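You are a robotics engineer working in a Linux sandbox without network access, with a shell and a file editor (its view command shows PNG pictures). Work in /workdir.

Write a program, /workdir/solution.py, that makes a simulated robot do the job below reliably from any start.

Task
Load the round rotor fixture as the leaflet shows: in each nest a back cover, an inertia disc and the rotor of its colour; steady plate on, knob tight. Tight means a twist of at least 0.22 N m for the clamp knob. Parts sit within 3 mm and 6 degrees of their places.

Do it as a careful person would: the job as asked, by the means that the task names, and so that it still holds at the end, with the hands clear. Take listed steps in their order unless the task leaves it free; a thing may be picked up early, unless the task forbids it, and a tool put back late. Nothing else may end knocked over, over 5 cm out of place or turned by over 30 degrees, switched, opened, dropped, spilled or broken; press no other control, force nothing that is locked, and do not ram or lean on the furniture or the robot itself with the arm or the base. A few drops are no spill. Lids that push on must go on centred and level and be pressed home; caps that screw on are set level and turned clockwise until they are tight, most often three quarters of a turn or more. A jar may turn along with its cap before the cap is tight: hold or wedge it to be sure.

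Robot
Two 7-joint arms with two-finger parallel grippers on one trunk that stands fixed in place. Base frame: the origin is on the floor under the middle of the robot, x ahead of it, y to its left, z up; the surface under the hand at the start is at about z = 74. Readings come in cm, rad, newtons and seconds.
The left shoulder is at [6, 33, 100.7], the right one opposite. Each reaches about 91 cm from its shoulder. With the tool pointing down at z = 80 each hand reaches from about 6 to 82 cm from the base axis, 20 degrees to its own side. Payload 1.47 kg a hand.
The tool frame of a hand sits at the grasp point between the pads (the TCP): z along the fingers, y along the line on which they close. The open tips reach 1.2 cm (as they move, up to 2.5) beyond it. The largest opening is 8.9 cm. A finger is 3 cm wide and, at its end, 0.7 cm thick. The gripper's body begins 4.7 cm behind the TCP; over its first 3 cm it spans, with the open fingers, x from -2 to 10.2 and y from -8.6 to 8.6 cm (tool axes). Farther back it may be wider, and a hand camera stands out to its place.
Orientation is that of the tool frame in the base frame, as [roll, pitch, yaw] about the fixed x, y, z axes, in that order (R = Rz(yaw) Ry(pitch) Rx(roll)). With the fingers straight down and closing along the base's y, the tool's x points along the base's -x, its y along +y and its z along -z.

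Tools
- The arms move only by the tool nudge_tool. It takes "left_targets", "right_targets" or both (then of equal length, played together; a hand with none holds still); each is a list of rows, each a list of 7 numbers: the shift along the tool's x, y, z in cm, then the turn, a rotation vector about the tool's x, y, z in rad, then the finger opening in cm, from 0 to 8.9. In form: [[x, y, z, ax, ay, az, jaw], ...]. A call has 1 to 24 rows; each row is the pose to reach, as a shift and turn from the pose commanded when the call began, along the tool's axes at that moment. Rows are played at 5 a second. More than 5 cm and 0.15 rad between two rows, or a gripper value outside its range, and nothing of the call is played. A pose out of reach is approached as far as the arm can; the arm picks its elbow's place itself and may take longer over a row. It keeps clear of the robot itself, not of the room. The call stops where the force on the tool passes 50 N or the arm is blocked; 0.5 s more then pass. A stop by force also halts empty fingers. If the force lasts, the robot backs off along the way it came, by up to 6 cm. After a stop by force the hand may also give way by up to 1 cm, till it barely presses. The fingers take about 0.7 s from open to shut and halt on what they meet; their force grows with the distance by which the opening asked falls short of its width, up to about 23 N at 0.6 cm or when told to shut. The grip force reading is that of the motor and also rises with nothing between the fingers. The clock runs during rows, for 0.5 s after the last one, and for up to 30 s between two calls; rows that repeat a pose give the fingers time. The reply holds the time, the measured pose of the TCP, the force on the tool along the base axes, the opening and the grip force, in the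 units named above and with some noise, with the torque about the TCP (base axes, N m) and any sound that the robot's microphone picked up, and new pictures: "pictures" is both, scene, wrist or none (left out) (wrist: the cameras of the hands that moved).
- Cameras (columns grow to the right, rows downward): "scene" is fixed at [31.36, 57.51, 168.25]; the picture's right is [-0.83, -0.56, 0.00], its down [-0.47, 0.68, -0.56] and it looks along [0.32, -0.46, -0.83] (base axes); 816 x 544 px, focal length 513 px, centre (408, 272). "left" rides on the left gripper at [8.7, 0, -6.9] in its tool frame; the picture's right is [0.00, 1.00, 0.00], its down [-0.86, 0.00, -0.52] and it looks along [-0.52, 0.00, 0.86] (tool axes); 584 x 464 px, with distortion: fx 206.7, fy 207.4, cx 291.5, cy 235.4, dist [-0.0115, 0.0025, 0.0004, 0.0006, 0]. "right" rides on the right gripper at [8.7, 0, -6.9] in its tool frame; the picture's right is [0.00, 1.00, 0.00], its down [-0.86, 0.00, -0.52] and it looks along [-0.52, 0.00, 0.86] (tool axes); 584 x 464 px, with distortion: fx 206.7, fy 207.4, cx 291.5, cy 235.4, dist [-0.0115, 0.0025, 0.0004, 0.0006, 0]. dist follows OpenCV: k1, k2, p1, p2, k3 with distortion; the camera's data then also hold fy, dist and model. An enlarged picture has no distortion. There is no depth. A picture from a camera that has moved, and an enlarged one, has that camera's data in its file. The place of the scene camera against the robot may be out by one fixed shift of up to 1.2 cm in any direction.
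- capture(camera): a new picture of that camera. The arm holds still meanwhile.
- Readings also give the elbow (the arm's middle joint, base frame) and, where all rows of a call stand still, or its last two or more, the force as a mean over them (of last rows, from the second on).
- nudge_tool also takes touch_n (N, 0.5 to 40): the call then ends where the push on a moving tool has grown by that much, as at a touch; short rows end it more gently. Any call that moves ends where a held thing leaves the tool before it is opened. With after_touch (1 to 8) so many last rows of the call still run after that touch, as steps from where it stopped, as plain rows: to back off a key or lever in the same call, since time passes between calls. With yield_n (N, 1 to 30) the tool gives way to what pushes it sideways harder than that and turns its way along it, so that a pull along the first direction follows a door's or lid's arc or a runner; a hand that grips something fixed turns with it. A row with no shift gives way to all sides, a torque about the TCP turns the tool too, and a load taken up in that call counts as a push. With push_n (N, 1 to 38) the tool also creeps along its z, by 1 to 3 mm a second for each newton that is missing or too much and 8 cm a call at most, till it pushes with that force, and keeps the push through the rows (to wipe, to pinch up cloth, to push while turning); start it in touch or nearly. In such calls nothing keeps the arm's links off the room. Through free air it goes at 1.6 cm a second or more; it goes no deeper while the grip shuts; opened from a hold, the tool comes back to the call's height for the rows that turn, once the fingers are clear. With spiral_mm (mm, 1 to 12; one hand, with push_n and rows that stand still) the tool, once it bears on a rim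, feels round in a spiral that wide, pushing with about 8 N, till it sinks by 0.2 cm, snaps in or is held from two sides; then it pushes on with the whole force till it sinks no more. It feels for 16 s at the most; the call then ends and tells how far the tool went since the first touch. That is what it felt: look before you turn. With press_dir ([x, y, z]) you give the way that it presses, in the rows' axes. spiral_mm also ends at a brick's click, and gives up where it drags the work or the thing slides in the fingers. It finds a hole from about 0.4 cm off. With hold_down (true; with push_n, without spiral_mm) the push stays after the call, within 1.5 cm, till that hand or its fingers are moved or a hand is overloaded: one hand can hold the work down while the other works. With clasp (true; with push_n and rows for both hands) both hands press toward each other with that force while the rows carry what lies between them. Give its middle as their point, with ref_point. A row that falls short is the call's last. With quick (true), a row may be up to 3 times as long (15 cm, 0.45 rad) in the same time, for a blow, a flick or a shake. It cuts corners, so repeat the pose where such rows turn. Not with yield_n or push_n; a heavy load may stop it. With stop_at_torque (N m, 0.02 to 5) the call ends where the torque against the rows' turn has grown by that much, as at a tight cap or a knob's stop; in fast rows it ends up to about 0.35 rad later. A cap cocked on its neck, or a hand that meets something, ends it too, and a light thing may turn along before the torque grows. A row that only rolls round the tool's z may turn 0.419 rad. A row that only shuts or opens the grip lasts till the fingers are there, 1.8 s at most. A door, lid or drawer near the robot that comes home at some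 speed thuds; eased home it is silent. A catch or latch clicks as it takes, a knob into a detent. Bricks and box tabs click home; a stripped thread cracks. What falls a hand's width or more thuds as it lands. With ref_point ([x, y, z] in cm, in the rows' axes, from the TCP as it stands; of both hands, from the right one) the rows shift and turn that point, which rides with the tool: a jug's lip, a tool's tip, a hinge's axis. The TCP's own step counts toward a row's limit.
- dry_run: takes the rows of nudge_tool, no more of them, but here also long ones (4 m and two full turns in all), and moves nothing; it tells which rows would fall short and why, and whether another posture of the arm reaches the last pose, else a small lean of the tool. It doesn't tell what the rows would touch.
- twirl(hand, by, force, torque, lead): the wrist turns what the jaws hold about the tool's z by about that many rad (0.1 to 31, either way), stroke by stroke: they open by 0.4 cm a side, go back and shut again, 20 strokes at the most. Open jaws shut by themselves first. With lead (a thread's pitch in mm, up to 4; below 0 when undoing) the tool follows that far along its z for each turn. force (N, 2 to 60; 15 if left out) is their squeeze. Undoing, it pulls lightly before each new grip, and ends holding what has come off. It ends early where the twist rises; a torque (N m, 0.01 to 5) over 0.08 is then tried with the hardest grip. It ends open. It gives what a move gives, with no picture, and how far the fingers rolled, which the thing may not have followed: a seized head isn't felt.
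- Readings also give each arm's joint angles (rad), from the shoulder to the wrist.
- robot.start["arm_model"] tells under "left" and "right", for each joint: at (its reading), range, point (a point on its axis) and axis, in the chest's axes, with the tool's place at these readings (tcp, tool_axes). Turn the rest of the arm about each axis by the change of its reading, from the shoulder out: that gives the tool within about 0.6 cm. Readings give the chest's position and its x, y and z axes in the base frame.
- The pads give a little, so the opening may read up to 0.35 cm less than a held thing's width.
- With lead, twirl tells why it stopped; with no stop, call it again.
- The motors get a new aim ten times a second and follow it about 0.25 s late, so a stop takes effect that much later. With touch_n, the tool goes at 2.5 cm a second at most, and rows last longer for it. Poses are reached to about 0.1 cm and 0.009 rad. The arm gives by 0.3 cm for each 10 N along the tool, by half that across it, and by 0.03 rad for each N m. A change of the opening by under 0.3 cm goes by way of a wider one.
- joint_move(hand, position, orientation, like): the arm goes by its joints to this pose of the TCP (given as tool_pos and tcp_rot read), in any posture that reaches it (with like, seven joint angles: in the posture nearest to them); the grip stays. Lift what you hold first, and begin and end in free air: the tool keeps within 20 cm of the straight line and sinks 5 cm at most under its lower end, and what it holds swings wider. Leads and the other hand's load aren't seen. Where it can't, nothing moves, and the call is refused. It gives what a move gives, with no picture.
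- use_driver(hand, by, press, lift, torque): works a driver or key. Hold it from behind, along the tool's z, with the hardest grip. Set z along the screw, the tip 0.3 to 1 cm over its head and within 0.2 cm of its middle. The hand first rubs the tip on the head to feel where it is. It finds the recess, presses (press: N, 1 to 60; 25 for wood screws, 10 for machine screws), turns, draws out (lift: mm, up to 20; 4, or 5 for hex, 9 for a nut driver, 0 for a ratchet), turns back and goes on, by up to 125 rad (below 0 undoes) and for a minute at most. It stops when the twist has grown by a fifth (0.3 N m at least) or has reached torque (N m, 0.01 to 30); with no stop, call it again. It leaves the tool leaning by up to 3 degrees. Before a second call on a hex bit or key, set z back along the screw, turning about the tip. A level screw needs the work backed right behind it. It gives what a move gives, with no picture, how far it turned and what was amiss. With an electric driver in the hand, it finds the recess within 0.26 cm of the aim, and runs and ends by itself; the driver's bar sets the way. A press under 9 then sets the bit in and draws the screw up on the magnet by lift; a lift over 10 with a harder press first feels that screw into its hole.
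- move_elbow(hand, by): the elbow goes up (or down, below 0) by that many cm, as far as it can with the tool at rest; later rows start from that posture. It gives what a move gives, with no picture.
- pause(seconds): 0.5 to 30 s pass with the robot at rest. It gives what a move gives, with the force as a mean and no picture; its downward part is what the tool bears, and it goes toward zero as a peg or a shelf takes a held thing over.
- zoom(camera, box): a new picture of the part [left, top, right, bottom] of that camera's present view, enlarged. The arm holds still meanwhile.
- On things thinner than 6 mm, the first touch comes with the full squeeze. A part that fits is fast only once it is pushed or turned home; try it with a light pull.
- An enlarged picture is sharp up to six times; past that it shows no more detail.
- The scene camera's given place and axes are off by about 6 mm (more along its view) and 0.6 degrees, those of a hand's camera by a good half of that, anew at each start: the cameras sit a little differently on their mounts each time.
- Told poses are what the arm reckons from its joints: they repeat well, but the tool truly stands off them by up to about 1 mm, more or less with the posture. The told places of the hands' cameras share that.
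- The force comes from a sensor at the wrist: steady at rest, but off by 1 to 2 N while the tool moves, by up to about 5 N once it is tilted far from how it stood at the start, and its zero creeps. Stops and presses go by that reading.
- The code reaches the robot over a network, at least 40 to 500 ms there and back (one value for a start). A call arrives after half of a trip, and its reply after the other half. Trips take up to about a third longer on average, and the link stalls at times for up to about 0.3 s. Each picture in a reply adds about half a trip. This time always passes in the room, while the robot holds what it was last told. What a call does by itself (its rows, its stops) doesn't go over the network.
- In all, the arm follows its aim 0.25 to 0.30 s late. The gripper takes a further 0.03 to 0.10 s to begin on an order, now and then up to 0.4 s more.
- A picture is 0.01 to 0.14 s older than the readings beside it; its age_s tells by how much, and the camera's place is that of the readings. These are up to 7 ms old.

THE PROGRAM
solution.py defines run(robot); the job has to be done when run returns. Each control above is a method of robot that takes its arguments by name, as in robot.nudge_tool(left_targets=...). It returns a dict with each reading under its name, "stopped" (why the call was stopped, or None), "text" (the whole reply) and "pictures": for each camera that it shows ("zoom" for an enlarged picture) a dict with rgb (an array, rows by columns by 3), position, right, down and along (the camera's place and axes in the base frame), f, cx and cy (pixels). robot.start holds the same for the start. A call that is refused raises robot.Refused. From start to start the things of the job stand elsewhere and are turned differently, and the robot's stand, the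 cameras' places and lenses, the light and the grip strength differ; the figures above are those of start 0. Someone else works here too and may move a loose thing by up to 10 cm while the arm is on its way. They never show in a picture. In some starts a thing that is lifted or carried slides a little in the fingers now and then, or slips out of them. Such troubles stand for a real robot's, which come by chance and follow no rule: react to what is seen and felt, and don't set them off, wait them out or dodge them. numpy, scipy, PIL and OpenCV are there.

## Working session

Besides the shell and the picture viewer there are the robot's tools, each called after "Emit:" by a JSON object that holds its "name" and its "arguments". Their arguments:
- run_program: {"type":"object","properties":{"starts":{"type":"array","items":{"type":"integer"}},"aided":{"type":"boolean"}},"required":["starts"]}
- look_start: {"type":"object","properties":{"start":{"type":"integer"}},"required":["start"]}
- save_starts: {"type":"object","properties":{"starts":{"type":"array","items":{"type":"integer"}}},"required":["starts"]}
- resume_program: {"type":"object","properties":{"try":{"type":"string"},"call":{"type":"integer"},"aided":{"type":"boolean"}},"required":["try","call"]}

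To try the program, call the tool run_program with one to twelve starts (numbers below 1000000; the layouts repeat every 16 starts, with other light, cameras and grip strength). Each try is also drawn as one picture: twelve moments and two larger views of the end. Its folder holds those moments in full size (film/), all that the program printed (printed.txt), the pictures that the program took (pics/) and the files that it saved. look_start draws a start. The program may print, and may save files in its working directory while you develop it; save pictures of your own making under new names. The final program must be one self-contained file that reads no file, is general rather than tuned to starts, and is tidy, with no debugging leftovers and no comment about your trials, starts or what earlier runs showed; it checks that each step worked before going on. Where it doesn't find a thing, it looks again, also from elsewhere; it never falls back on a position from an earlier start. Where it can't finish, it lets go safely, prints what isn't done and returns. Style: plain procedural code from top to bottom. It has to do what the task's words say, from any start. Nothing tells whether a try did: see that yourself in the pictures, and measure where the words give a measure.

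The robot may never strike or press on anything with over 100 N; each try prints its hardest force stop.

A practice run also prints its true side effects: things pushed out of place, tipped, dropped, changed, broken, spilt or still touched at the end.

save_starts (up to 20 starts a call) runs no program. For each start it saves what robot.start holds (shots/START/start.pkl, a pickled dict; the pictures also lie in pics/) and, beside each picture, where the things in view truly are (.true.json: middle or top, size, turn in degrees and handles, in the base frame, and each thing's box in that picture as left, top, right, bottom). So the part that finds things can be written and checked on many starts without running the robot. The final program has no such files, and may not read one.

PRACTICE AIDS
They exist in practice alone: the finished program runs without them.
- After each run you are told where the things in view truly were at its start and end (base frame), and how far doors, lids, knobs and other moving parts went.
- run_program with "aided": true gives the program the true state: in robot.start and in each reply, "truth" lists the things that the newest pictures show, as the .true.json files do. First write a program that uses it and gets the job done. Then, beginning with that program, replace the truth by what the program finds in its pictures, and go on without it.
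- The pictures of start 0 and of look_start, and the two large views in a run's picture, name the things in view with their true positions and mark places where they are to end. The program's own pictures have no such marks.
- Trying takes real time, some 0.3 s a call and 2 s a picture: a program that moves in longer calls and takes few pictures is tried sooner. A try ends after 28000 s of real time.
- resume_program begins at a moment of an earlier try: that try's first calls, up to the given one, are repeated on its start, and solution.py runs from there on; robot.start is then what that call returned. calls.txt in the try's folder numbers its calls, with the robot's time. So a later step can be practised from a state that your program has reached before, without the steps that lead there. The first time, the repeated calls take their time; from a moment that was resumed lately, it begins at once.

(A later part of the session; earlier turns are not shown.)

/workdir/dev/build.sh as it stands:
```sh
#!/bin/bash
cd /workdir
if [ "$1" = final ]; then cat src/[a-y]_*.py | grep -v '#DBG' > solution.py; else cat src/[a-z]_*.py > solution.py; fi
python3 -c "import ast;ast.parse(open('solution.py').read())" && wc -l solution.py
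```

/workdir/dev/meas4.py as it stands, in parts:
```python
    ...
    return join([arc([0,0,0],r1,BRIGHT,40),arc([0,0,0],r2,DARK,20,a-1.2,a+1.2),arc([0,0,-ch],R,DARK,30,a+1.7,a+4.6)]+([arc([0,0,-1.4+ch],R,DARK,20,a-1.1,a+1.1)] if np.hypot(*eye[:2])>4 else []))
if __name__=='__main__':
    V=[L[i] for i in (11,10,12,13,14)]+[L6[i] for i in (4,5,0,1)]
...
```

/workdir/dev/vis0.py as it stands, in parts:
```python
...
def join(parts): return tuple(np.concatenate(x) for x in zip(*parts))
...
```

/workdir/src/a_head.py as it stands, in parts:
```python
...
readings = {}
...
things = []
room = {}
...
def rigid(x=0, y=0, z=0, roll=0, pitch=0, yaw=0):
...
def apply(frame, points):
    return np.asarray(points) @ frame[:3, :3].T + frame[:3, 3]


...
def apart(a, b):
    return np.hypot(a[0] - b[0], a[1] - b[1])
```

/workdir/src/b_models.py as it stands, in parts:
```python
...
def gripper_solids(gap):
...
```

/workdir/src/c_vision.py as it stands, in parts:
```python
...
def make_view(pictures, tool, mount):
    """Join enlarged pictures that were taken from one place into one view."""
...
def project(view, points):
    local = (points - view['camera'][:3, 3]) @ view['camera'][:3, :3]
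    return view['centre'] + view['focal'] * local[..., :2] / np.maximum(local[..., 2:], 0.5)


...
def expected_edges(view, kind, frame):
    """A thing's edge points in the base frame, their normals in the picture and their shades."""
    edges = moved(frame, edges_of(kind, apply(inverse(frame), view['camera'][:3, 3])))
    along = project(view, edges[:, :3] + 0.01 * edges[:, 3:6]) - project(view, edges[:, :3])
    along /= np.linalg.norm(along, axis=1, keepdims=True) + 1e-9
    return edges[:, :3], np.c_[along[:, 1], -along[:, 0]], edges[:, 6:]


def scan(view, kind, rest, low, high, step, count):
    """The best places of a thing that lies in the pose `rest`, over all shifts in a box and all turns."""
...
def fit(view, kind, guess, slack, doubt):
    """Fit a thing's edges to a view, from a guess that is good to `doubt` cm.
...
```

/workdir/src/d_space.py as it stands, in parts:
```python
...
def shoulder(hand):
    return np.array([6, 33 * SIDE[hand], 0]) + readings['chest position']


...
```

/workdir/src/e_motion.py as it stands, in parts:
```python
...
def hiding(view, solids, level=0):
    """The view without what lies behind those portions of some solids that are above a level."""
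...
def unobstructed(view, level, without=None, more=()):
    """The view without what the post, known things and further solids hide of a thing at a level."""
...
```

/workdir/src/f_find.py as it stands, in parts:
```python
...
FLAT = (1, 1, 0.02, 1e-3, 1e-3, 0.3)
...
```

```bash
cd /workdir; cat src/g_task.py src/z_debug.py
```

```text
# Planning a grip

def home_frame(fixture, kind, nest):
    if kind in ('plate', 'knob'):
        return fixture @ rigid(z=POST_SHOULDER + (HEIGHT['plate'] if kind == 'knob' else 0))
    height = {'cover': 0, 'disc': 1.3}.get(kind, 0.4)
    return fixture @ rigid(yaw=nest * 2 * PI / 3) @ rigid(NEST_RADIUS, 0, height)


def alike(kind, frame):
    """The frames in which a part looks as it does in this one."""
    period = SYMMETRY.get(kind, (PI / 12,))[0]
    return [frame @ rigid(yaw=k * period) for k in range(round(2 * PI / period))]


def grip_for(kind, tilt):
    """A part's frame in the tool's when it is gripped from above, the fingers leaning by `tilt`."""
    inset = min(INSET[kind] + 2 * np.sin(tilt), 0.9)
    yaw = {'plate': PI / 3, 'knob': PI / 8}.get(kind, 0)
    tool = rigid(*upright(0, 0, GRIP_HEIGHT[kind], yaw, tilt)) @ rigid(inset, 0, -tip_depth(WIDTH[kind]))
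    return inverse(tool)


def best_pose(hand, kind, frames, grip, heights, rise):
    """Of the hand's poses that hold a part in one of some frames, the easiest: (cost, pose, frame)."""
    body = np.concatenate(gripper_solids(WIDTH[kind] + 1.2))
    best = (np.inf, None, None)
    for frame in frames:
        tool = frame @ inverse(grip)
        pose = hand_pose(hand, tool)
        spare = min(spare_reach(hand, pose), spare_reach(hand, raised(pose, rise)))
        if spare > 0:
            tight, roomy = (clearance(h, apply(tool, body)) for h in heights)
            cost = 0.3 * (pose[5] - bearing(hand, pose)) ** 2 + 2 * (roomy < 0) + max(0, 3 - spare) / 2
            if tight > -0.15 and cost < best[0]:
                best = (cost, pose, frame)
    return best


def margins(without=None):
    heights = height_map(without)
    return widened(heights, 0.25), widened(heights, 1.25)


def approach(kind):
    """How far above its place a part is lined up."""
    return {'cover': 1.8, 'disc': 1.8, 'plate': STUD_TOP - POST_SHOULDER + 1.3, 'knob': 3.2}.get(kind, 5.3)


def grips(thing, nest, heights):
    """Each way to take a part up: (cost, hand, tool's frame, grip, whether it can go straight home)."""
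    kind = thing['kind']
    ways = []
    for hand in hands:
        homes = alike(kind, home_frame(hands[hand]['fixture'], kind, nest))
        for tilt in (0, 0.18, 0.36):
            grip = grip_for(kind, tilt)
            cost, pose, _ = best_pose(hand, kind, alike(kind, thing['frame']), grip, heights, 6)
            onward = best_pose(hand, kind, homes, grip, heights, approach(kind) + 0.5)[0]
            if kind == 'knob' and tilt:
                onward = np.inf
            if pose is not None:
                cost += min(onward, 20) + 8 * tilt - 0.05 * pose[1] * SIDE[hand]
                ways.append((cost, hand, pose, grip, onward < np.inf))
    return ways


def resting_place(hand, kind, grip, nest=None):
    """A free spot to put a part down on: one from which it can go straight home, if a nest is given."""
    heights = margins()
    taken = widened(np.where(room['top'], height_map(), 200).astype(np.float32), 2.5)
    outline = np.concatenate(solids_of(kind))
    here = hands[hand]['aim']
    spots = sorted(((x, y) for x in range(34, 70, 3) for y in range(-48, 49, 3)),
                   key=lambda spot: apart(spot, here) + apart(spot, room['fixture'][:, 3]) / 2)
    for spot in spots:
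        frames = [f for f in alike(kind, rigid(*spot, room['table'])) if clearance(taken, apply(f, outline)) > -0.1]
        cost, _, frame = best_pose(hand, kind, frames, grip, heights, 6)
        if cost < 1.5 and (nest is None or any(
                way[4] and way[0] < 6 for way in grips({'kind': kind, 'frame': frame}, nest, heights))):
            return frame
    return None


# Handling a part

def nearest_alike(kind, frame, model):
    """A part's frame, turned about its axis to be like another as far as its shape allows."""
    period = SYMMETRY.get(kind, (1e-6,))[0]
    turn = heading(inverse(frame) @ model)
    return frame @ rigid(yaw=turn - wrap(turn, period))


def holds(hand):
    load = hands[hand]['load']
    return abs(hands[hand]['gap'] - WIDTH[load['kind']]) < 0.45


def let_go(robot, hand):
    """Open the fingers a little and draw the hand up, clear of the part."""
    state = hands[hand]
    kind = state['load']['kind']
    state['load'] = None
    set_jaws(robot, hand, WIDTH[kind] + 1.2)
    lift(robot, hand, HEIGHT[kind] - GRIP_HEIGHT[kind] + 2.5)


def pick(robot, hand, thing, pose, grip):
    """Take a part up. False if it is not where it was seen or does not come along."""
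    kind = thing['kind']
    state = hands[hand]
    above = HEIGHT[kind] - GRIP_HEIGHT[kind] + 2.5
    set_jaws(robot, hand, WIDTH[kind] + 1.6)
    if not travel(robot, hand, raised(pose, headroom(hand, pose, above + 1))):
        return False
    view = look(robot, hand, np.concatenate(solids_at(kind, thing['frame'])), 1.2)
    match = refind(unobstructed(view, thing['frame'][2, 3] + HEIGHT[kind], thing), kind, thing['frame'], 1)
    forget(thing)
    show(view, 'pick ' + kind, [match], thing['frame'])  #DBG
    if not match:
        return False
    pose = hand_pose(hand, nearest_alike(kind, match['frame'], rigid(*pose) @ grip) @ inverse(grip))
    if not (move(robot, hand, [raised(pose, above - 1.5)]) and move(robot, hand, [pose], 0.5, touch_n=6)):
        lift(robot, hand, above)
        return False
    tool = rigid(*measured(hand))
    held = inverse(tool) @ nearest_alike(kind, match['frame'], tool @ grip)
    held[1, 3] = 0
    state['load'] = {'kind': kind, 'frame': held}
    set_jaws(robot, hand, 0)
    say('gripped', kind, hand, 'gap', state['gap'], 'err', (measured(hand) - pose)[:3], readings[hand + '_ft_force'])  #DBG
    if holds(hand) and lift(robot, hand, 4.5 if kind in COLOURS else 3, 1) and holds(hand):
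        return True
    let_go(robot, hand)
    return False


def check_load(view, hand):
    """See how the part sits in the fingers now. False if it is not seen there."""
    load = hands[hand]['load']
    kind = load['kind']
    best = None
    for slide, swing in ((0, 0), (0.4, 0), (0, 0.12), (0, -0.12), (0.8, 0), (0.4, 0.25), (0.4, -0.25), (1.4, 0)):
        pads = rigid(z=tip_depth(WIDTH[kind]) - 0.5)
        guess = view['tool'] @ pads @ rigid(z=slide, pitch=swing) @ inverse(pads) @ load['frame']
        match = fit(view, kind, guess, FREE, 0.3)
        if best is None or match['quality'] > best['quality'] + 0.05:
            best = match
        if best['quality'] > 0.8:
            break
    show(view, 'held ' + kind, [best], view['tool'] @ load['frame'])  #DBG
    if best['quality'] < SURE:
        return False
    load['frame'] = inverse(view['tool']) @ nearest_alike(kind, best['frame'], view['tool'] @ load['frame'])
    return True


def load_points(hand):
    state = hands[hand]
    return np.concatenate(solids_at(state['load']['kind'], rigid(*state['aim']) @ state['load']['frame']))


def set_down(robot, hand, nest=None):
    """Put the held part down on a free spot of the table. True if it got there."""
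    state = hands[hand]
    kind = state['load']['kind']
    frame = resting_place(hand, kind, state['load']['frame'], nest)
    if frame is None:
        raise RuntimeError('there is no free spot to put the part on')
    pose = hand_pose(hand, frame @ inverse(state['load']['frame']))
    arrived = travel(robot, hand, raised(pose, 3)) and holds(hand)
    if arrived:
        move(robot, hand, [raised(pose, -0.5)], 0.25, touch_n=5)
        things.append({'kind': kind, 'frame': frame, 'home': False})
    say('set down', kind, frame[:3, 3], arrived)  #DBG
    let_go(robot, hand)
    return arrived


def seen_home(view, hand, kind, nest):
    """Where the held part is to go, judged by what it goes on as the same view shows it."""
    state = hands[hand]
    fixture = state['fixture']
    carried = solids_at(kind, view['tool'] @ state['load']['frame'])
    home = home_frame(fixture, kind, nest)
    base = next((t for t in things if t['home'] and t['kind'] == ('cover' if kind == 'disc' else 'disc')
                 and apart(t['frame'][:, 3], home[:, 3]) < 1), None)
    if base:
        match = fit(unobstructed(view, base['frame'][2, 3] + HEIGHT[base['kind']] + 0.2, base, carried),
                    base['kind'], base['frame'], FLAT, 0.25)
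        show(view, 'base ' + kind, [match], base['frame'])  #DBG
        home[:2, 3] = (match if match['quality'] > 0.4 else base)['frame'][:2, 3]
        return home
    match = fit(unobstructed(view, fixture[2, 3] + 0.6, None, carried), 'fixture', fixture,
                (0.05, 0.05, 0.02, 1e-3, 1e-3, 0.003), 0.2)
    show(view, 'base ' + kind, [match], fixture)  #DBG
    return home_frame(match['frame'], kind, nest) if match['quality'] > 0.3 else home


def line_up(robot, hand, nest):
    """Bring the held part over its place. Gives the hand's pose with the part home, or None."""
    state = hands[hand]
    load = state['load']
    kind = load['kind']
    heights = margins()
    home = home_frame(state['fixture'], kind, nest)
    _, pose, home = best_pose(hand, kind, alike(kind, home), load['frame'], heights, approach(kind))
    if pose is None or not travel(robot, hand, raised(pose, approach(kind))):
        return None
    for _ in range(3):
        around = drum(4.2, 0, 0) + home[:3, 3]
        view = look(robot, hand, np.r_[load_points(hand), around], 0.6)
        if not (holds(hand) and check_load(view, hand)):
            return None
        goal = seen_home(view, hand, kind, nest)
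        goal = min(alike(kind, goal), key=lambda f: abs(heading(inverse(f) @ home)))
        before = pose
        _, pose, _ = best_pose(hand, kind, [goal], load['frame'], heights, approach(kind) - 0.5)
        say('line up', kind, None if pose is None else pose - before)  #DBG
        if pose is None or not move(robot, hand, [raised(pose, approach(kind))], 1):
            return None
        if np.linalg.norm((pose - before)[:3]) < 0.4 and np.linalg.norm((pose - before)[3:]) < 0.04:
            return pose
    return None


def press(robot, hand, force, spiral=None):
    state = hands[hand]
    options = {'spiral_mm': spiral} if spiral else {}
    down = (rigid(*state['aim'])[:3, :3].T @ -UP).tolist()
    note(robot.nudge_tool(**{hand + '_targets': [[0, 0, 0, 0, 0, 0, state['jaw']]] * 3},
                          push_n=force, press_dir=down, **options))
    state['aim'] = measured(hand)
    say('press', readings['stopped'], readings['text'].split('\n')[-1][:200])  #DBG


def lower(robot, hand, pose, short):
    """Lower the held part to a pose, feeling for the hole if it stops more than `short` above it."""
    kind = hands[hand]['load']['kind']
    for attempt in range(3):
        if attempt:
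            press(robot, hand, 8, 3)
            pose = np.r_[hands[hand]['aim'][:2], pose[2:]]
        else:
            move(robot, hand, [raised(pose, approach(kind) - 0.8)], 0.5, touch_n=6)
        if holds(hand) and measured(hand)[2] > pose[2] + (short if attempt else 0):
            move(robot, hand, [raised(pose, -0.5)], 0.15, touch_n=6)
        say('lower', kind, attempt, (measured(hand) - pose)[:3], readings[hand + '_ft_force'], hands[hand]['gap'])  #DBG
        if not holds(hand):
            return False
        if measured(hand)[2] < pose[2] + short:
            return True
    return False


def screw_on(robot, hand):
    """Turn the knob, which stands on the stud, till it is tight."""
    state = hands[hand]
    axis = state['aim'][:2].copy()
    for _ in range(10):
        stopped = note(robot.twirl(hand=hand, by=10, force=15, torque=0.32, lead=1.25))
        state['aim'], state['jaw'] = measured(hand), state['gap']
        say('twirl', stopped, readings['text'].split('chest axes')[1].split('\n')[1:], state['aim'])  #DBG
        if stopped:
            return 'torque' in stopped
        move(robot, hand, [upright(*axis, state['aim'][2], state['aim'][5])], 0.3)
    return False


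def inspect(robot, hand, kind, home):
    """Look at a part that was let go in its place, and list it. True if it sits as it should."""
    view = look(robot, hand, np.concatenate(solids_at(kind, home)), 1)
    view = unobstructed(view, home[2, 3] + HEIGHT[kind] + 0.2)
    match = max((fit(view, kind, home @ rigid(z=z, yaw=yaw), FREE, 0.3) for z in (0, 0.4)
                 for yaw in ((-0.26, 0, 0.26) if kind == 'knob' else (0,))), key=lambda m: m['quality'])
    show(view, 'placed ' + kind, [match], home)  #DBG
    if match['quality'] < 0.45:
        return False
    off = inverse(home) @ match['frame']
    seated = np.linalg.norm(off[:3, 3]) < 0.28 and off[2, 2] > np.cos(0.06)
    frame = match['frame']
    if seated:
        frame = home @ rigid(off[0, 3], off[1, 3], yaw=heading(off))
    things.append({'kind': kind, 'frame': frame, 'home': seated})
    return seated


def put_home(robot, hand, nest):
    """Fit the held part into its place. True once it is seen to sit there."""
    state = hands[hand]
    kind = state['load']['kind']
    for _ in range(3):
        pose = line_up(robot, hand, nest)
        if pose is None:
            break
        home = rigid(*pose) @ state['load']['frame']
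        if lower(robot, hand, pose, 1.3 if kind == 'knob' else 0.22):
            tight = kind != 'knob' or screw_on(robot, hand)
            let_go(robot, hand)
            return inspect(robot, hand, kind, home) and tight
        lift(robot, hand, pose[2] + approach(kind) - state['aim'][2], 1)
    if holds(hand):
        set_down(robot, hand)
    else:
        let_go(robot, hand)
    return False


def load_part(robot, kind, nest):
    hand = 'left' if kind in ('cover', 'disc') else 'right'
    missing = False
    for _ in range(8):
        if missing or not loose_things(kind):
            search(robot, kind, hand)
        known = len(loose_things(kind))
        ways = [(*way, thing) for thing in loose_things(kind) for way in grips(thing, nest, margins(thing))]
        if not ways:
            raise RuntimeError('no hand can take the part up')
        _, hand, pose, grip, direct, thing = min(ways, key=lambda way: way[0])
        say('=== plan', kind, nest, hand, pose, 'direct', direct, 'cost %.1f' % _)  #DBG
        if pick(robot, hand, thing, pose, grip):
            if not direct:
                set_down(robot, hand, nest)
            elif put_home(robot, hand, nest):
                return
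        missing = len(loose_things(kind)) < known
    raise RuntimeError('the part would not go in')


# The job

def get_ready(robot):
    note(robot.start)
    room.update(table=74.0, backdrop=0)
    for hand, state in hands.items():
        lens = robot.start['pictures'][hand]
        camera = rigid(*lens['position'])
        camera[:3, :3] = Rotation.from_matrix(np.c_[lens['right'], lens['down'], lens['along']]).as_matrix()
        state.update(aim=measured(hand), jaw=8.9, load=None, lens=lens, mount=inverse(rigid(*measured(hand))) @ camera)
    for hand in hands:
        move(robot, hand, [lookout(hand, 0)])
    find_fixture(robot)
    for hand, state in hands.items():
        if 'overview' not in state:
            state['overview'] = overview(robot, hand)
    map_table([state['overview'] for state in hands.values()])
    for hand in ('right', 'left'):
        calibrate(robot, hand)
    room['fixture'] = hands['left']['fixture']
    room['table'] = np.mean([state['fixture'][2, 3] for state in hands.values()]) - PLATTER_HEIGHT
    map_table([state['overview'] for state in hands.values()])
    for hand, state in hands.items():
        take_stock(state['overview'], hand)


def stand_clear(robot):
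    for hand in sorted(hands, key=lambda h: hands[h]['aim'][2]):
        if hands[hand]['load']:
            set_down(robot, hand)
        park(robot, hand)


def run(robot):
    steps = [(kind, nest, f'{kind} in the {colour} nest')
             for kind in ('cover', 'disc') for nest, colour in enumerate(COLOURS)]
    steps += [(colour, nest, f'{colour} rotor') for nest, colour in enumerate(COLOURS)]
    steps += [('plate', 0, 'steady plate'), ('knob', 0, 'clamp knob')]
    try:
        get_ready(robot)
        while steps:
            load_part(robot, *steps[0][:2])
            steps.pop(0)
    except (RuntimeError, robot.Refused) as trouble:
        print(f'Stopped: {trouble}. Not done: ' + ', '.join(step[2] for step in steps) + '.')
    try:
        stand_clear(robot)
    except (RuntimeError, robot.Refused) as trouble:
        print(f'The hands are not clear: {trouble}.')
    if not steps:
        print('The fixture is loaded and the knob is tight.')


import pickle, time, traceback
np.set_printoptions(precision=3, suppress=True, linewidth=200)
VIEWS = []
TRACE = open('trace.txt', 'w')
def say(*a):
    print('%.0f' % readings.get('time', 0), *a, file=TRACE, flush=True)
def log_view(hand, pictures, tool):
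    import copy
    entry = dict(hand=hand, pics=pictures, tool=tool, mount=hands[hand]['mount'], gap=hands[hand]['gap'], load=copy.deepcopy(hands[hand]['load']),
                 things=copy.deepcopy(things), time=readings['time'], fixture=room.get('fixture'), table=room['table'], shows=[], n=len(VIEWS))
    VIEWS.append(entry)
    return entry
def show(view, tag, matches, guess):
    for m in matches:
        view['log']['shows'].append((tag, m and m['kind'], m and m['frame'], guess, m and m['quality']))
        if m is None:
            say('  #%d' % view['log']['n'], tag, 'NOT FOUND'); continue
        f = nearest_alike(m['kind'], m['frame'], guess); d = inverse(guess) @ f
        say('  #%d' % view['log']['n'], tag, 'q %.2f' % m['quality'], 'at', f[:3, 3], 'off', d[:3, 3], Rotation.from_matrix(d[:3, :3]).as_rotvec())
plain_run = run
def run(robot):
    try:
        plain_run(robot)
    except Exception:
        traceback.print_exc(); traceback.print_exc(file=TRACE)
    for v in VIEWS:
        for p in v['pics']:
            p['rgb'] = cv2.imencode('.jpg', p['rgb'], [cv2.IMWRITE_JPEG_QUALITY, 97, cv2.IMWRITE_JPEG_SAMPLING_FACTOR, cv2.IMWRITE_JPEG_SAMPLING_FACTOR_444])[1]
    pickle.dump(dict(views=VIEWS, room=room, things=things), open('log.pkl', 'wb'))
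    TRACE.close()
    T = open('trace.txt').read().split('\n')
    print(len(VIEWS), 'views;', sum('=== plan' in l for l in T), 'plans;', sum('press' in l for l in T), 'presses;', sum('STOP' in l for l in T), 'stops;', sum('NOT FOUND' in l for l in T), 'not found')
```

```bash
cd /workdir; dev/build.sh; cat dev/t_common.py; cat dev/sheet.py; ls runs
```

```text
1173 solution.py
import pickle, glob, time, sys
exec(open('/workdir/src/a_head.py').read()+open('/workdir/src/b_models.py').read()+open('/workdir/src/c_vision.py').read())
np.set_printoptions(precision=3,suppress=True,linewidth=170)
M0=np.array([[0,-.856,-.517,8.67],[1,0,0,0],[0,-.517,.856,-6.92],[0,0,0,1.]]); U,_,V=np.linalg.svd(M0[:3,:3]); M0[:3,:3]=U@V
FLAT=[1,1,1e-3,1e-4,1e-4,.3]
def draw(view,kind,frame,im=None,col=(0,255,0)):
    if im is None: im=(255*(view['image']/255).clip(0,1)**.75).astype(np.uint8).copy()
    for u in project(view,expected_edges(view,kind,frame)[0]):
        if abs(u).max()<1e4: cv2.circle(im,tuple(np.round(u).astype(int).tolist()),1,col,-1)
    return im
def sheet(ims,cols,size=None,out='/tmp/a.png'):
    size=size or ims[0].shape[1::-1]
    ims=[cv2.resize(i,size,interpolation=cv2.INTER_AREA) for i in ims]; ims+=[ims[0]*0]*(-len(ims)%cols)
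    cv2.imwrite(out,np.vstack([np.hstack(ims[i:i+cols]) for i in range(0,len(ims),cols)])[...,::-1])
FILES=sorted(glob.glob('/workdir/runs/01[12]_*/log.pkl'))
#!/usr/bin/env python3
import sys
from PIL import Image, ImageDraw
import os
out=sys.argv[1]; cols=int(sys.argv[2]); sc=float(sys.argv[3]); fs=sys.argv[4:]
ims=[Image.open(f).convert('RGB') for f in fs]
ims=[i.resize((int(i.width*sc),int(i.height*sc)),Image.LANCZOS) for i in ims]
w=max(i.width for i in ims); h=max(i.height for i in ims)
W=Image.new('RGB',(w*cols,h*((len(ims)+cols-1)//cols)))
for k,(i,f) in enumerate(zip(ims,fs)):
    ImageDraw.Draw(i).text((2,2),os.path.basename(f),fill=(255,0,255))
    W.paste(i,((k%cols)*w,(k//cols)*h))
W.save(out)
002_start0
003_start0
004_start0
005_start0
006_start0
007_start0
008_start0
009_start0
010_start0
010_start1
011_start0
011_start1
012_start18
012_start22
012_start23
012_start24
012_start26
012_start27
012_start29
012_start30
```

Emit:
{"name": "run_program", "arguments": {"starts": [0]}}

```text
start 0: the program ran to its end; ended at 484 s after 248 calls; force stops 0; side effects: none; picture: runs/013_start0/film.png
truly, at the start (base frame, cm): small back cover middle [66.7, 22.5, 74.9], turned -89.0 degrees; small inertia disc middle [73.4, -2.6, 74.7], turned -49.0 degrees; red banded short rotor middle [64.9, -34.3, 80.8], turned -92.0 degrees; small back cover middle [55.7, 33.1, 74.9], turned -116.0 degrees; small inertia disc middle [59.3, 18.4, 74.7], turned -73.0 degrees; yellow banded short rotor middle [65.3, -22.3, 80.8], turned -92.0 degrees; small back cover middle [60.7, 43.3, 74.9], turned -56.0 degrees; small inertia disc middle [33.9, 33.3, 74.7], turned 99.0 degrees; blue banded short rotor middle [65.1, -28.3, 80.8], turned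 -92.0 degrees; steady plate middle [50.9, -20.8, 75.1], turned 14.0 degrees; clamp knob middle [77.3, -27.2, 75.2], turned -112.0 degrees
truly, at the end (base frame, cm): small back cover middle [55.2, -5.3, 77.5], turned 150.0 degrees; small inertia disc middle [73.4, -2.6, 74.7], turned -49.0 degrees; red banded short rotor middle [64.9, -34.3, 80.8], turned -92.0 degrees; small back cover middle [55.2, 6.2, 77.5], turned 30.0 degrees; small inertia disc middle [65.2, 0.5, 78.6], turned -86.0 degrees; yellow banded short rotor middle [65.3, -22.3, 80.8], turned -92.0 degrees; small back cover middle [65.2, 0.5, 77.5], turned -90.0 degrees; small inertia disc middle [55.3, 6.2, 78.6], turned -133.0 degrees; blue banded short rotor middle [65.1, -28.3, 80.8], turned -92.0 degrees; steady plate middle [50.9, -20.8, 75.1], turned 14.0 degrees; clamp knob middle [77.3, -27.2, 75.2], turned -112.0 degrees
Stopped: the part would not go in. Not done: disc in the red nest, disc in the blue nest, yellow rotor, red rotor, blue rotor, steady plate, clamp knob.
43 views; 13 plans; 0 presses; 2 stops; 6 not found
```

```bash
cd /workdir; cat runs/013_start0/trace.txt
```

```text
29 go right [59.857 -9.066 97.61   3.142  0.3   -1.435] via [ 49. -32. 118.] [ 60.  -9. 118.]
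35 go right [53.117  1.084 97.61   3.142 -0.3   -0.135] via [60. -9. 98.] [53.  1. 98.]
40 go right [57.445 -5.039 97.61   3.142 -0.3    1.365] via [53.  1. 98.] [57. -5. 98.]
44 go right [56.707  1.081 97.61   3.142  0.     2.765] via [57. -5. 98.] [57.  1. 98.]
49 calibrated right 5 [ 8.521 -0.205 -7.406] [58.495  0.551 76.688] 0.0004893692272680047 0.16047180113428566
49 go right [ 34.    -44.    106.      3.142   0.      0.   ] via [ 57.   1. 106.] [ 34. -44. 106.]
56 go left [59.768  9.77  97.61   3.142  0.3    1.444] via [ 49.  32. 118.] [ 60.  10. 118.]
61 go left [53.124 -0.444 97.61   3.142 -0.3    0.144] via [60. 10. 98.] [53. -0. 98.]
66 go left [57.394  5.719 97.61   3.142 -0.3   -1.356] via [53. -0. 98.] [57.  6. 98.]
70 go left [56.714 -0.407 97.61   3.142  0.    -2.756] via [57.  6. 98.] [57. -0. 98.]
75 calibrated left 5 [ 8.564 -0.25  -6.387] [58.519  0.459 76.61 ] -0.00040838598457743546 0.26491679199536683
75   seen left cover [60.744 43.198 74.046] 124 q 0.98
75   seen left cover [66.698 22.463 74.048] 0 q 0.96
75   seen left cover [55.713 33.022 74.049] 64 q 0.94
75   seen left disc [33.963 33.215 74.049] -7 q 1.00
75   seen left disc [59.27  18.409 74.049] -3 q 0.85
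75   seen left disc [73.414 -2.655 74.049] 1 q 0.76
75   seen right holder [ 65.128 -28.052  74.05 ] 88 q 0.75
75   seen right disc [73.422 -2.58  74.049] 1 q 0.77
75   seen right plate [ 51.301 -22.411  74.048] 104 q 0.92
75   seen right knob [ 77.294 -27.152  74.049] 23 q 0.71
75   seen right yellow [ 65.269 -22.214  74.648] -4 q 0.77
75   seen right red [ 64.967 -34.214  74.649] 0 q 0.76
75   seen right blue [ 65.108 -28.227  74.649] -0 q 0.74
75 === plan cover 0 left [61.115 43.452 76.866  3.142  0.     0.599] direct True cost -0.0
93 go left [61.115 43.452 81.546  3.142  0.     0.599] via [57. -0. 98.] [61. 43. 98.]
102   #10 pick cover q 0.91 at [60.754 43.236 73.982] off [ 0.026 -0.029 -0.064] [-0.001  0.    -0.001]
106 gripped cover left gap 5.68 err [-0.004  0.032  0.018] [-0.3, -0.5, -0.2]
108 go left [65.586  0.463 81.249  3.14  -0.003  0.001] via [61. 44. 84.] [66.  0. 84.]
114   #11 held cover q 0.76 at [65.038  0.407 78.356] off [-0.024 -0.017  0.004] [-0.001 -0.     0.002]
114   #11 base cover q 0.25 at [58.498  0.469 76.618] off [-0.022  0.01   0.008] [-0.    -0.     0.001]
114 line up cover [ 0.024  0.013 -0.004  0.001  0.    -0.002]
119 lower cover 0 [-0.01  -0.016 -0.035] [0.3, -0.3, -0.2] 5.68
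122   #12 placed cover q 0.69 at [65.132  0.428 76.587] off [ 0.013 -0.028 -0.024] [-0.001 -0.001 -0.001]
122 === plan cover 1 left [56.119 32.827 76.869  3.142 -0.    -0.448] direct True cost 2.4
124 go left [56.119 32.827 81.549  3.142 -0.    -0.448] via [66.  0. 83.] [69.  7. 83.] [56. 33. 83.]
128   #13 pick cover q 0.90 at [55.704 33.023 73.996] off [-0.003  0.009 -0.053] [-0.001 -0.     0.001]
133 gripped cover left gap 5.68 err [-0.038  0.041  0.074] [-0.4, -0.7, 2.3]
135 STOP left stopped in row 3 (left hand): the held thing left the tool; the commanded pose is now the measured one [56.093 32.848 79.846  3.144 -0.001 -0.446] [-0.003  0.002 -0.006  0.001  0.003  0.001]
138 go left [ 49.     32.    118.      3.142   0.      1.571] via [ 56.  33. 118.] [ 49.  32. 118.]
145   seen left cover [55.717 33.154 74.05 ] 65 q 0.96
145   seen left cover [66.679 22.448 74.048] 0 q 0.94
145   seen left disc [33.933 33.237 74.049] 6 q 1.00
145   seen left disc [59.24  18.386 74.049] -1 q 0.93
145 === plan cover 1 left [56.124 32.963 76.87   3.142 -0.    -0.439] direct True cost 2.4
155 go left [56.124 32.963 81.55   3.142 -0.    -0.439] via [ 49.  32. 118.] [ 56.  33. 118.]
163   #15 pick cover q 0.84 at [55.739 33.153 73.991] off [ 0.008 -0.021 -0.059] [-0.001 -0.     0.001]
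168 gripped cover left gap 5.73 err [-0.065  0.037 -0.011] [-0.2, -0.2, -0.1]
169 go left [55.027  6.509 81.205  3.141  0.003  2.097] via [56. 33. 84.] [55.  7. 84.]
176   #16 held cover q 0.77 at [55.194  6.15  78.139] off [-0.018 -0.018 -0.292] [ 0.001 -0.017  0.006]
176   #16 base cover q 0.28 at [58.49   0.473 76.605] off [-0.029  0.014 -0.005] [-0. -0. -0.]
176 line up cover [-0.051  0.054  0.285 -0.001  0.017 -0.006]
181 lower cover 0 [ 0.004 -0.043 -0.02 ] [-0.5, 0.3, 0.2] 5.68
185   #17 placed cover q 0.70 at [55.215  6.119 76.572] off [-0.046  0.035 -0.035] [ 0.002 -0.     0.   ]
185 === plan cover 2 left [67.129 22.451 76.868  3.142  0.     0.006] direct True cost 1.5
186 go left [67.129 22.451 81.548  3.142  0.     0.006] via [55.  7. 83.] [67. 22. 83.]
192   #18 pick cover q 0.91 at [66.72  22.417 73.997] off [ 0.041 -0.031 -0.05 ] [ 0.    -0.001  0.002]
196 gripped cover left gap 5.68 err [0.071 0.029 0.032] [-0.2, 0.0, 0.1]
198 go left [54.956 -5.694 81.244  3.143  0.    -2.098] via [67. 22. 89.] [48.  0. 89.] [55. -6. 89.]
208   #19 held cover q 0.74 at [55.192 -5.207 78.43 ] off [-0.015 -0.022 -0.026] [-0.001 -0.002 -0.001]
208   #19 base cover q 0.15 at [58.445  0.501 76.608] off [-0.074  0.041 -0.002] [-0.  0.  0.]
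208 line up cover [ 0.006 -0.027  0.025  0.001  0.002  0.001]
212 lower cover 0 [ 0.028 -0.05   0.   ] [-0.2, 0.2, -0.1] 5.68
216   #20 placed cover q 0.77 at [55.209 -5.304 76.625] off [0.046 0.017 0.013] [ 0.003 -0.003 -0.001]
216 === plan disc 0 left [59.673 18.264 77.023  3.142  0.    -0.274] direct True cost -0.9
218 go left [59.673 18.264 81.373  3.142  0.    -0.274] via [55. -6. 88.] [62.  7. 88.] [60. 18. 88.]
224   #21 pick disc q 1.00 at [59.28  18.379 74.048] off [ 0.04  -0.006 -0.001] [ 0.  0. -0.]
228 gripped disc left gap 4.2 err [-0.043 -0.008 -0.062] [0.4, -0.5, 0.1]
229 go left [65.496  0.252 82.573  3.138  0.002 -0.524] via [60. 18. 83.] [69.  7. 83.] [65.  0. 83.]
234   #22 held disc q 0.91 at [65.062  0.521 79.57 ] off [-0.144 -0.023 -0.118] [-0.006  0.02  -0.   ]
234   #22 base disc q 0.36 at [65.132  0.438 76.605] off [-0.     0.01  -0.006] [-0.     0.    -0.001]
234 line up disc [ 0.09  -0.067  0.129  0.006 -0.02   0.   ]
238 lower disc 0 [-0.016 -0.015  0.118] [-0.7, 0.3, -0.1] 4.2
242   #23 placed disc q 0.70 at [65.239  0.417 77.992] off [0.098 0.043 0.081] [ 0.014 -0.003 -0.   ]
242 === plan disc 1 right [73.41  -2.584 77.185  3.142 -0.36   0.283] direct True cost 3.0
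243 go left [ 34.     44.    106.      3.142   0.      0.   ] via [66.  0. 99.] [ 34.  44. 106.]
248 go right [73.41  -2.584 81.535  3.142 -0.36   0.283] via [ 34. -44. 106.] [ 73.  -3. 106.]
255   #24 pick disc NOT FOUND
255 go right [ 49.    -32.    118.      3.142   0.     -1.571] via [ 73.  -3. 107.] [ 49. -32. 118.]
262   seen right holder [ 65.094 -28.059  74.05 ] 88 q 0.80
262   seen right red [ 64.932 -34.224  74.649] -0 q 0.74
262 === plan disc 1 left [33.703 32.958 77.129  3.142 -0.18  -2.259] direct True cost 4.2
273 go left [33.703 32.958 81.479  3.142 -0.18  -2.259] via [ 34.  44. 106.] [ 34.  33. 106.]
280   #26 pick disc q 0.99 at [33.853 33.162 74.048] off [-0.086 -0.067 -0.001] [ 0. -0.  0.]
285 gripped disc left gap 4.2 err [-0.004 -0.043 -0.018] [-0.1, 0.1, -0.3]
286 go left [55.545  5.986 82.759  3.143 -0.182 -0.524] via [34. 33. 84.] [56.  6. 84.]
289 STOP left stopped in row 12 (left hand): the held thing left the tool; the commanded pose is now the measured one [55.545  5.986 82.759  3.143 -0.182 -0.524] [-9.485 11.204  1.491 -0.005  0.    -0.753]
291 go left [ 49.     32.    118.      3.142   0.      1.571] via [ 46.  17. 118.] [ 49.  32. 118.]
300   seen left disc [40.85  25.71  74.049] -5 q 0.94
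300   seen left disc [73.264 -2.679 74.049] 2 q 0.82
300   seen left knob [72.928 -2.073 74.049] 7 q 0.63
300 === plan disc 1 left [41.299 25.671 77.023  3.142 -0.    -0.087] direct True cost -0.0
310 go left [41.299 25.671 81.373  3.142 -0.    -0.087] via [ 49.  32. 118.] [ 41.  26. 118.]
316   #28 pick disc q 1.00 at [40.898 25.672 74.048] off [ 0.051 -0.033 -0.   ] [-0.  0.  0.]
320 gripped disc left gap 4.2 err [0.034 0.057 0.047] [-0.2, -0.4, 0.3]
321 go left [55.232  6.677 82.708  3.145  0.     1.57 ] via [41. 26. 83.] [55.  7. 83.]
326   #29 held disc q 0.95 at [55.203  6.124 79.565] off [-0.097 -0.022 -0.094] [0.001 0.012 0.   ]
326   #29 base disc q 0.39 at [55.209  6.156 76.594] off [ 0.035 -0.013 -0.013] [-0.     0.     0.002]
326 line up disc [-0.033  0.001  0.101 -0.001 -0.012  0.   ]
332 lower disc 0 [ 0.061  0.013 -0.069] [-0.5, -0.1, 0.0] 4.2
335   #30 placed disc q 0.61 at [55.281  6.787 78.588] off [ 0.668 -0.067  0.682] [-0.011 -0.066  0.   ]
335 === plan disc 1 right [55.25   7.04  81.586  3.131 -0.066  1.569] direct True cost 0.8
337 go left [ 34.     44.    106.      3.142   0.      0.   ] via [ 55.   7. 106.] [ 34.  44. 106.]
342 go right [55.25   7.04  85.936  3.131 -0.066  1.569] via [ 49. -32. 118.] [ 55.   7. 110.]
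350   #31 pick disc NOT FOUND
350 go right [ 49.    -32.    118.      3.142   0.     -1.571] via [ 55.   7. 110.] [ 49. -32. 118.]
360   seen right holder [ 65.098 -28.071  74.05 ] 89 q 0.80
360   seen right knob [ 77.296 -27.128  74.049] 21 q 0.65
360   seen right red [ 64.944 -34.242  74.649] -1 q 0.74
360 === plan disc 1 right [73.252 -2.68  77.185  3.142 -0.36   0.032] direct True cost 3.1
370 go right [73.252 -2.68  81.535  3.142 -0.36   0.032] via [ 49. -32. 118.] [ 73.  -3. 106.]
376   #33 pick disc NOT FOUND
376 go right [ 49.    -32.    118.      3.142   0.     -1.571] via [ 73.  -3. 106.] [ 49. -32. 118.]
382   seen right holder [ 65.169 -27.995  74.05 ] 89 q 0.80
382   seen right knob [ 77.401 -27.013  74.049] 20 q 0.65
382   seen right red [ 65.009 -34.173  74.649] 0 q 0.74
382 go left [ 49.     32.    118.      3.142   0.      1.571] via [ 34.  44. 118.] [ 49.  32. 118.]
396   seen left disc [73.365 -2.756 74.049] 2 q 0.76
396   seen left knob [73.11  -2.156 74.048] 30 q 0.56
396 === plan disc 1 right [73.357 -2.748 77.185  3.142 -0.36  -0.75 ] direct True cost 6.6
406 go right [73.357 -2.748 81.535  3.142 -0.36  -0.75 ] via [ 49. -32. 118.] [73. -3. 88.]
412   #36 pick disc NOT FOUND
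412 go right [ 49.    -32.    118.      3.142   0.     -1.571] via [73. -3. 88.] [ 49. -32. 118.]
418   seen right holder [ 65.107 -28.018  74.05 ] 89 q 0.76
418   seen right red [ 64.961 -34.194  74.649] -0 q 0.77
418 go left [ 49.     32.    118.      3.142   0.      1.571] via [ 49.  32. 118.] [ 49.  32. 118.]
428   seen left disc [73.339 -2.608 74.049] 4 q 0.76
428 === plan disc 1 right [73.328 -2.602 77.185  3.142 -0.36  -0.457] direct True cost 5.3
437 go right [73.328 -2.602 81.535  3.142 -0.36  -0.457] via [ 49. -32. 118.] [73. -3. 98.]
442   #39 pick disc NOT FOUND
442 go right [ 49.    -32.    118.      3.142   0.     -1.571] via [73. -3. 98.] [ 49. -32. 118.]
448   seen right holder [ 65.075 -28.043  74.05 ] 89 q 0.80
448   seen right knob [ 77.354 -27.029  74.048] 21 q 0.65
448   seen right red [ 64.926 -34.231  74.649] -0 q 0.74
448 go left [ 49.     32.    118.      3.142   0.      1.571] via [ 49.  32. 118.] [ 49.  32. 118.]
459   seen left disc [73.342 -2.599 74.049] 4 q 0.74
459 === plan disc 1 right [73.33  -2.6   77.185  3.142 -0.36   0.066] direct True cost 3.1
468 go right [73.33  -2.6   81.535  3.142 -0.36   0.066] via [ 49. -32. 118.] [ 73.  -3. 106.]
474   #42 pick disc NOT FOUND
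474 go right [ 34.    -44.    106.      3.142   0.      0.   ] via [ 73.  -3. 106.] [ 34. -44. 106.]
480 go left [ 34.     44.    106.      3.142   0.      0.   ] via [ 49.  32. 118.] [ 34.  44. 118.]
```

View /workdir/runs/013_start0/film.png

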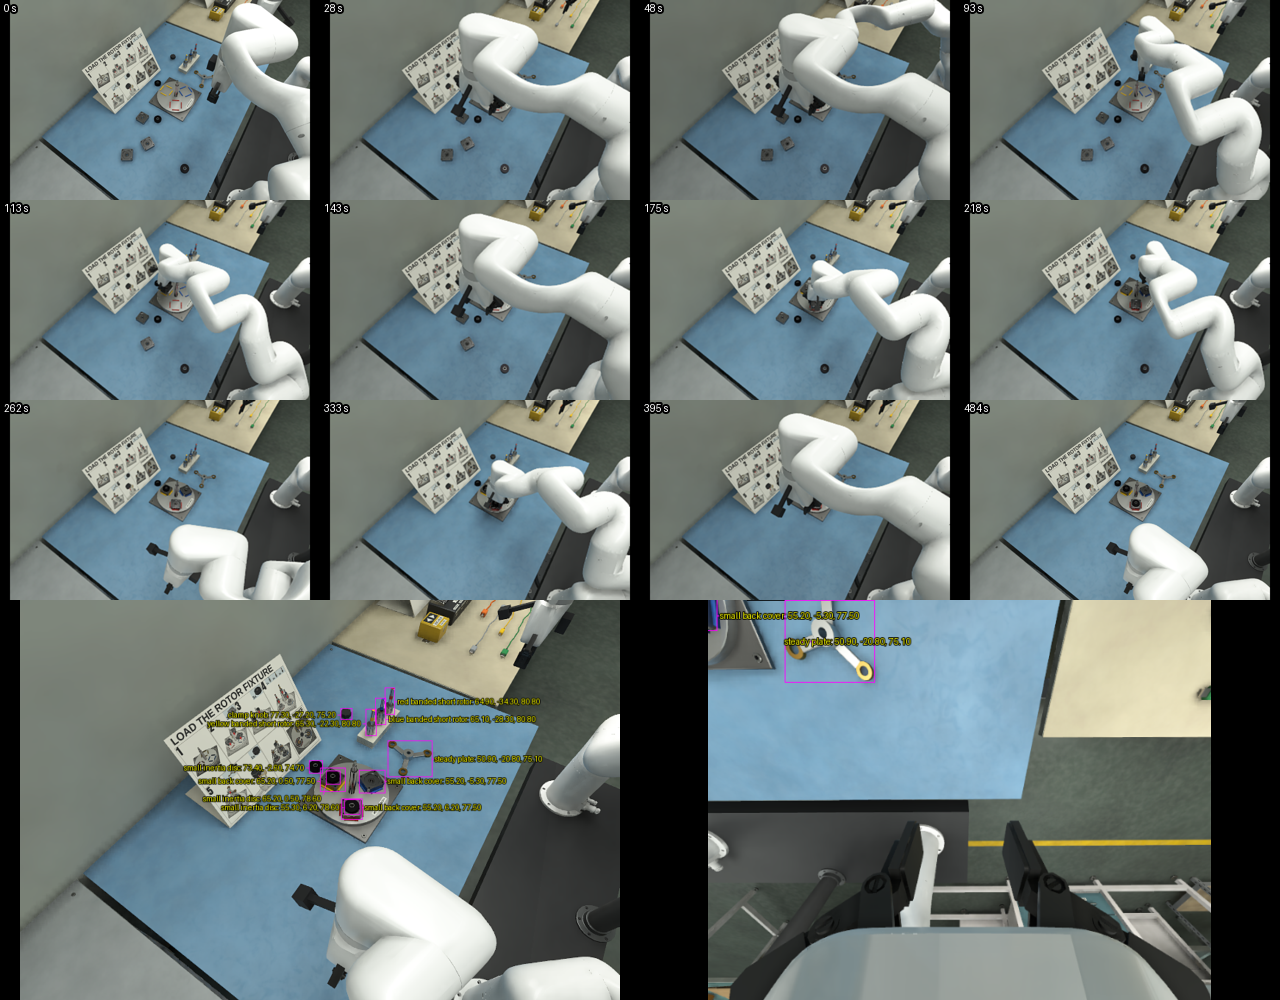

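```bash
cd /workdir; cat > dev/lv.py <<'EOF'
"""load all sources; helpers for logs"""
import pickle, glob, time, sys
for _f in sorted(glob.glob('/workdir/src/[a-y]_*.py')): exec(open(_f).read())
np.set_printoptions(precision=3,suppress=True,linewidth=170)
def say(*a): print(*a)
def show(*a): pass
readings['chest position']=np.array([0,0,100.7])
def load(run):
    f=glob.glob(f'/workdir/runs/{run}*/log.pkl')
    assert len(f)==1,f
    return pickle.load(open(f[0],'rb'))
def view_of(L,n,mount=None):
    v=L['views'][n]
    pics=[dict(p,rgb=cv2.imdecode(p['rgb'],1)) for p in v['pics']]
    view=make_view(pics,v['tool'],v['mount'] if mount is None else mount)
    things[:]=v['things']; room.update(L['room'])
    view['v']=v
    return hiding(view,[apply(v['tool'],s) for s in gripper_solids(v['gap'])])
def picture(view,dim=True):
    im=(255*(view['image']/255).clip(0,1)**.7).astype(np.uint8).copy()
    if dim:
        c,_=cv2.findContours(view['hidden'],cv2.RETR_LIST,cv2.CHAIN_APPROX_NONE); cv2.drawContours(im,c,-1,(255,0,255),1)
    return im
def draw(view,kind,frame,im,col=(0,255,0)):
    for u in project(view,expected_edges(view,kind,frame)[0]):
        if abs(u).max()<1e4: cv2.circle(im,tuple(np.round(u).astype(int).tolist()),1,col,-1)
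    return im
def sheet(ims,cols,size=None,out='/tmp/a.png'):
    size=size or ims[0].shape[1::-1]
    ims=[cv2.resize(i,size,interpolation=cv2.INTER_AREA) for i in ims]; ims+=[ims[0]*0]*(-len(ims)%cols)
    cv2.imwrite(out,np.vstack([np.hstack(ims[i:i+cols]) for i in range(0,len(ims),cols)])[...,::-1])
if __name__=='__main__':
    L=load(sys.argv[1]); ims=[]
    for n in map(int,sys.argv[2:]):
        view=view_of(L,n); im=picture(view)
        for tag,kind,frame,guess,q in view['v']['shows']:
            if frame is None: draw(view,tag.split()[1],guess,im,(255,0,0))
            else: draw(view,kind,frame,im)
        cv2.putText(im,'#%d '%n+' '.join('%s %.2f'%(s[0],s[4] or 0) for s in view['v']['shows']),(4,16),0,.5,(255,255,0),1)
        ims.append(im)
    sheet(ims,min(len(ims),3 if len(ims)>4 else 2),None if len(ims)==1 else (584,462) if len(ims)<=4 else (500,396))
EOF
python3 dev/lv.py 013 24 30 31 33 36 22
```

```text
(no output)
```

View /tmp/a.png

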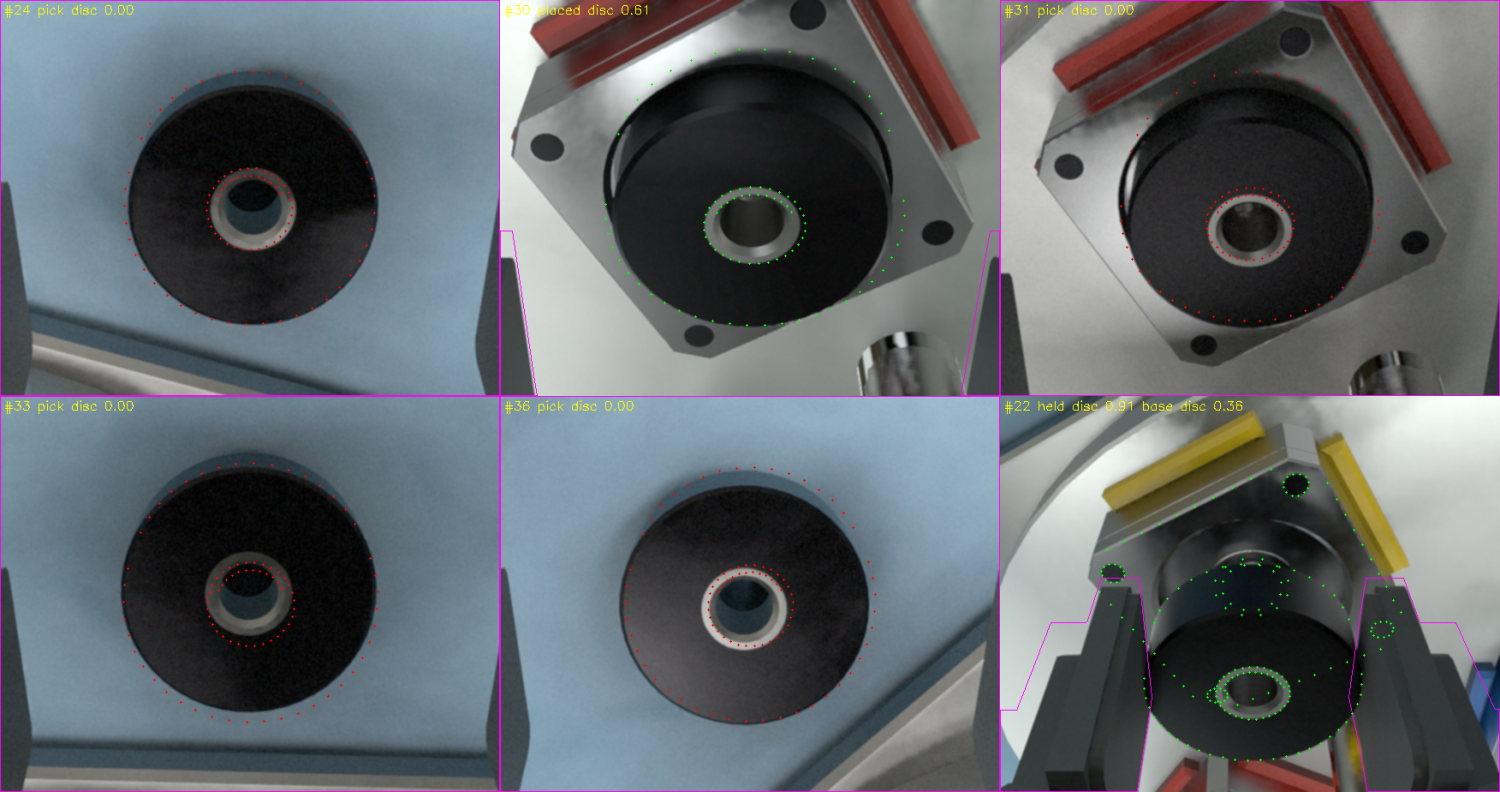

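```bash
cd /workdir; cat > /tmp/t1.py <<'EOF'
__name__='x'
exec(open('/workdir/dev/lv.py').read())
L=load('013')
ims=[]
for n in (24,33,36,39):
    view=view_of(L,n); tag,kind,frame,guess,q=view['v']['shows'][0]
    th=[t for t in things if t['kind']=='disc' and apart(t['frame'][:,3],guess[:,3])<.1][0]
    v2=unobstructed(view,guess[2,3]+1.4,th)
    print(n,v2['hidden'].mean(),view['hidden'].mean(),[(t['kind'],t['frame'][:3,3].round(1).tolist()) for t in things if apart(t['frame'][:,3],guess[:,3])<6])
    rest = rigid(-guess[0, 3], -guess[1, 3]) @ guess
    g=scan(v2,'disc',rest,guess[:2,3]-1,guess[:2,3]+1,.2,1)
    print([x[:3,3] for x in g])
    im=picture(v2)
    for x in g:
        m=fit(v2,'disc',x,FLAT,.3); print(m['quality'],m['frame'][:3,3]); draw(v2,'disc',m['frame'],im)
    ims.append(im)
sheet(ims,2)
EOF
python3 /tmp/t1.py
```

```text
24 1.0 1.0 [('disc', [73.4, -2.6, 74.0])]
[]
33 1.0 1.0 [('disc', [73.3, -2.7, 74.0])]
[]
36 1.0 1.0 [('disc', [73.4, -2.8, 74.0]), ('knob', [73.1, -2.2, 74.0])]
[]
39 1.0 1.0 [('knob', [73.1, -2.2, 74.0]), ('disc', [73.3, -2.6, 74.0])]
[]
```

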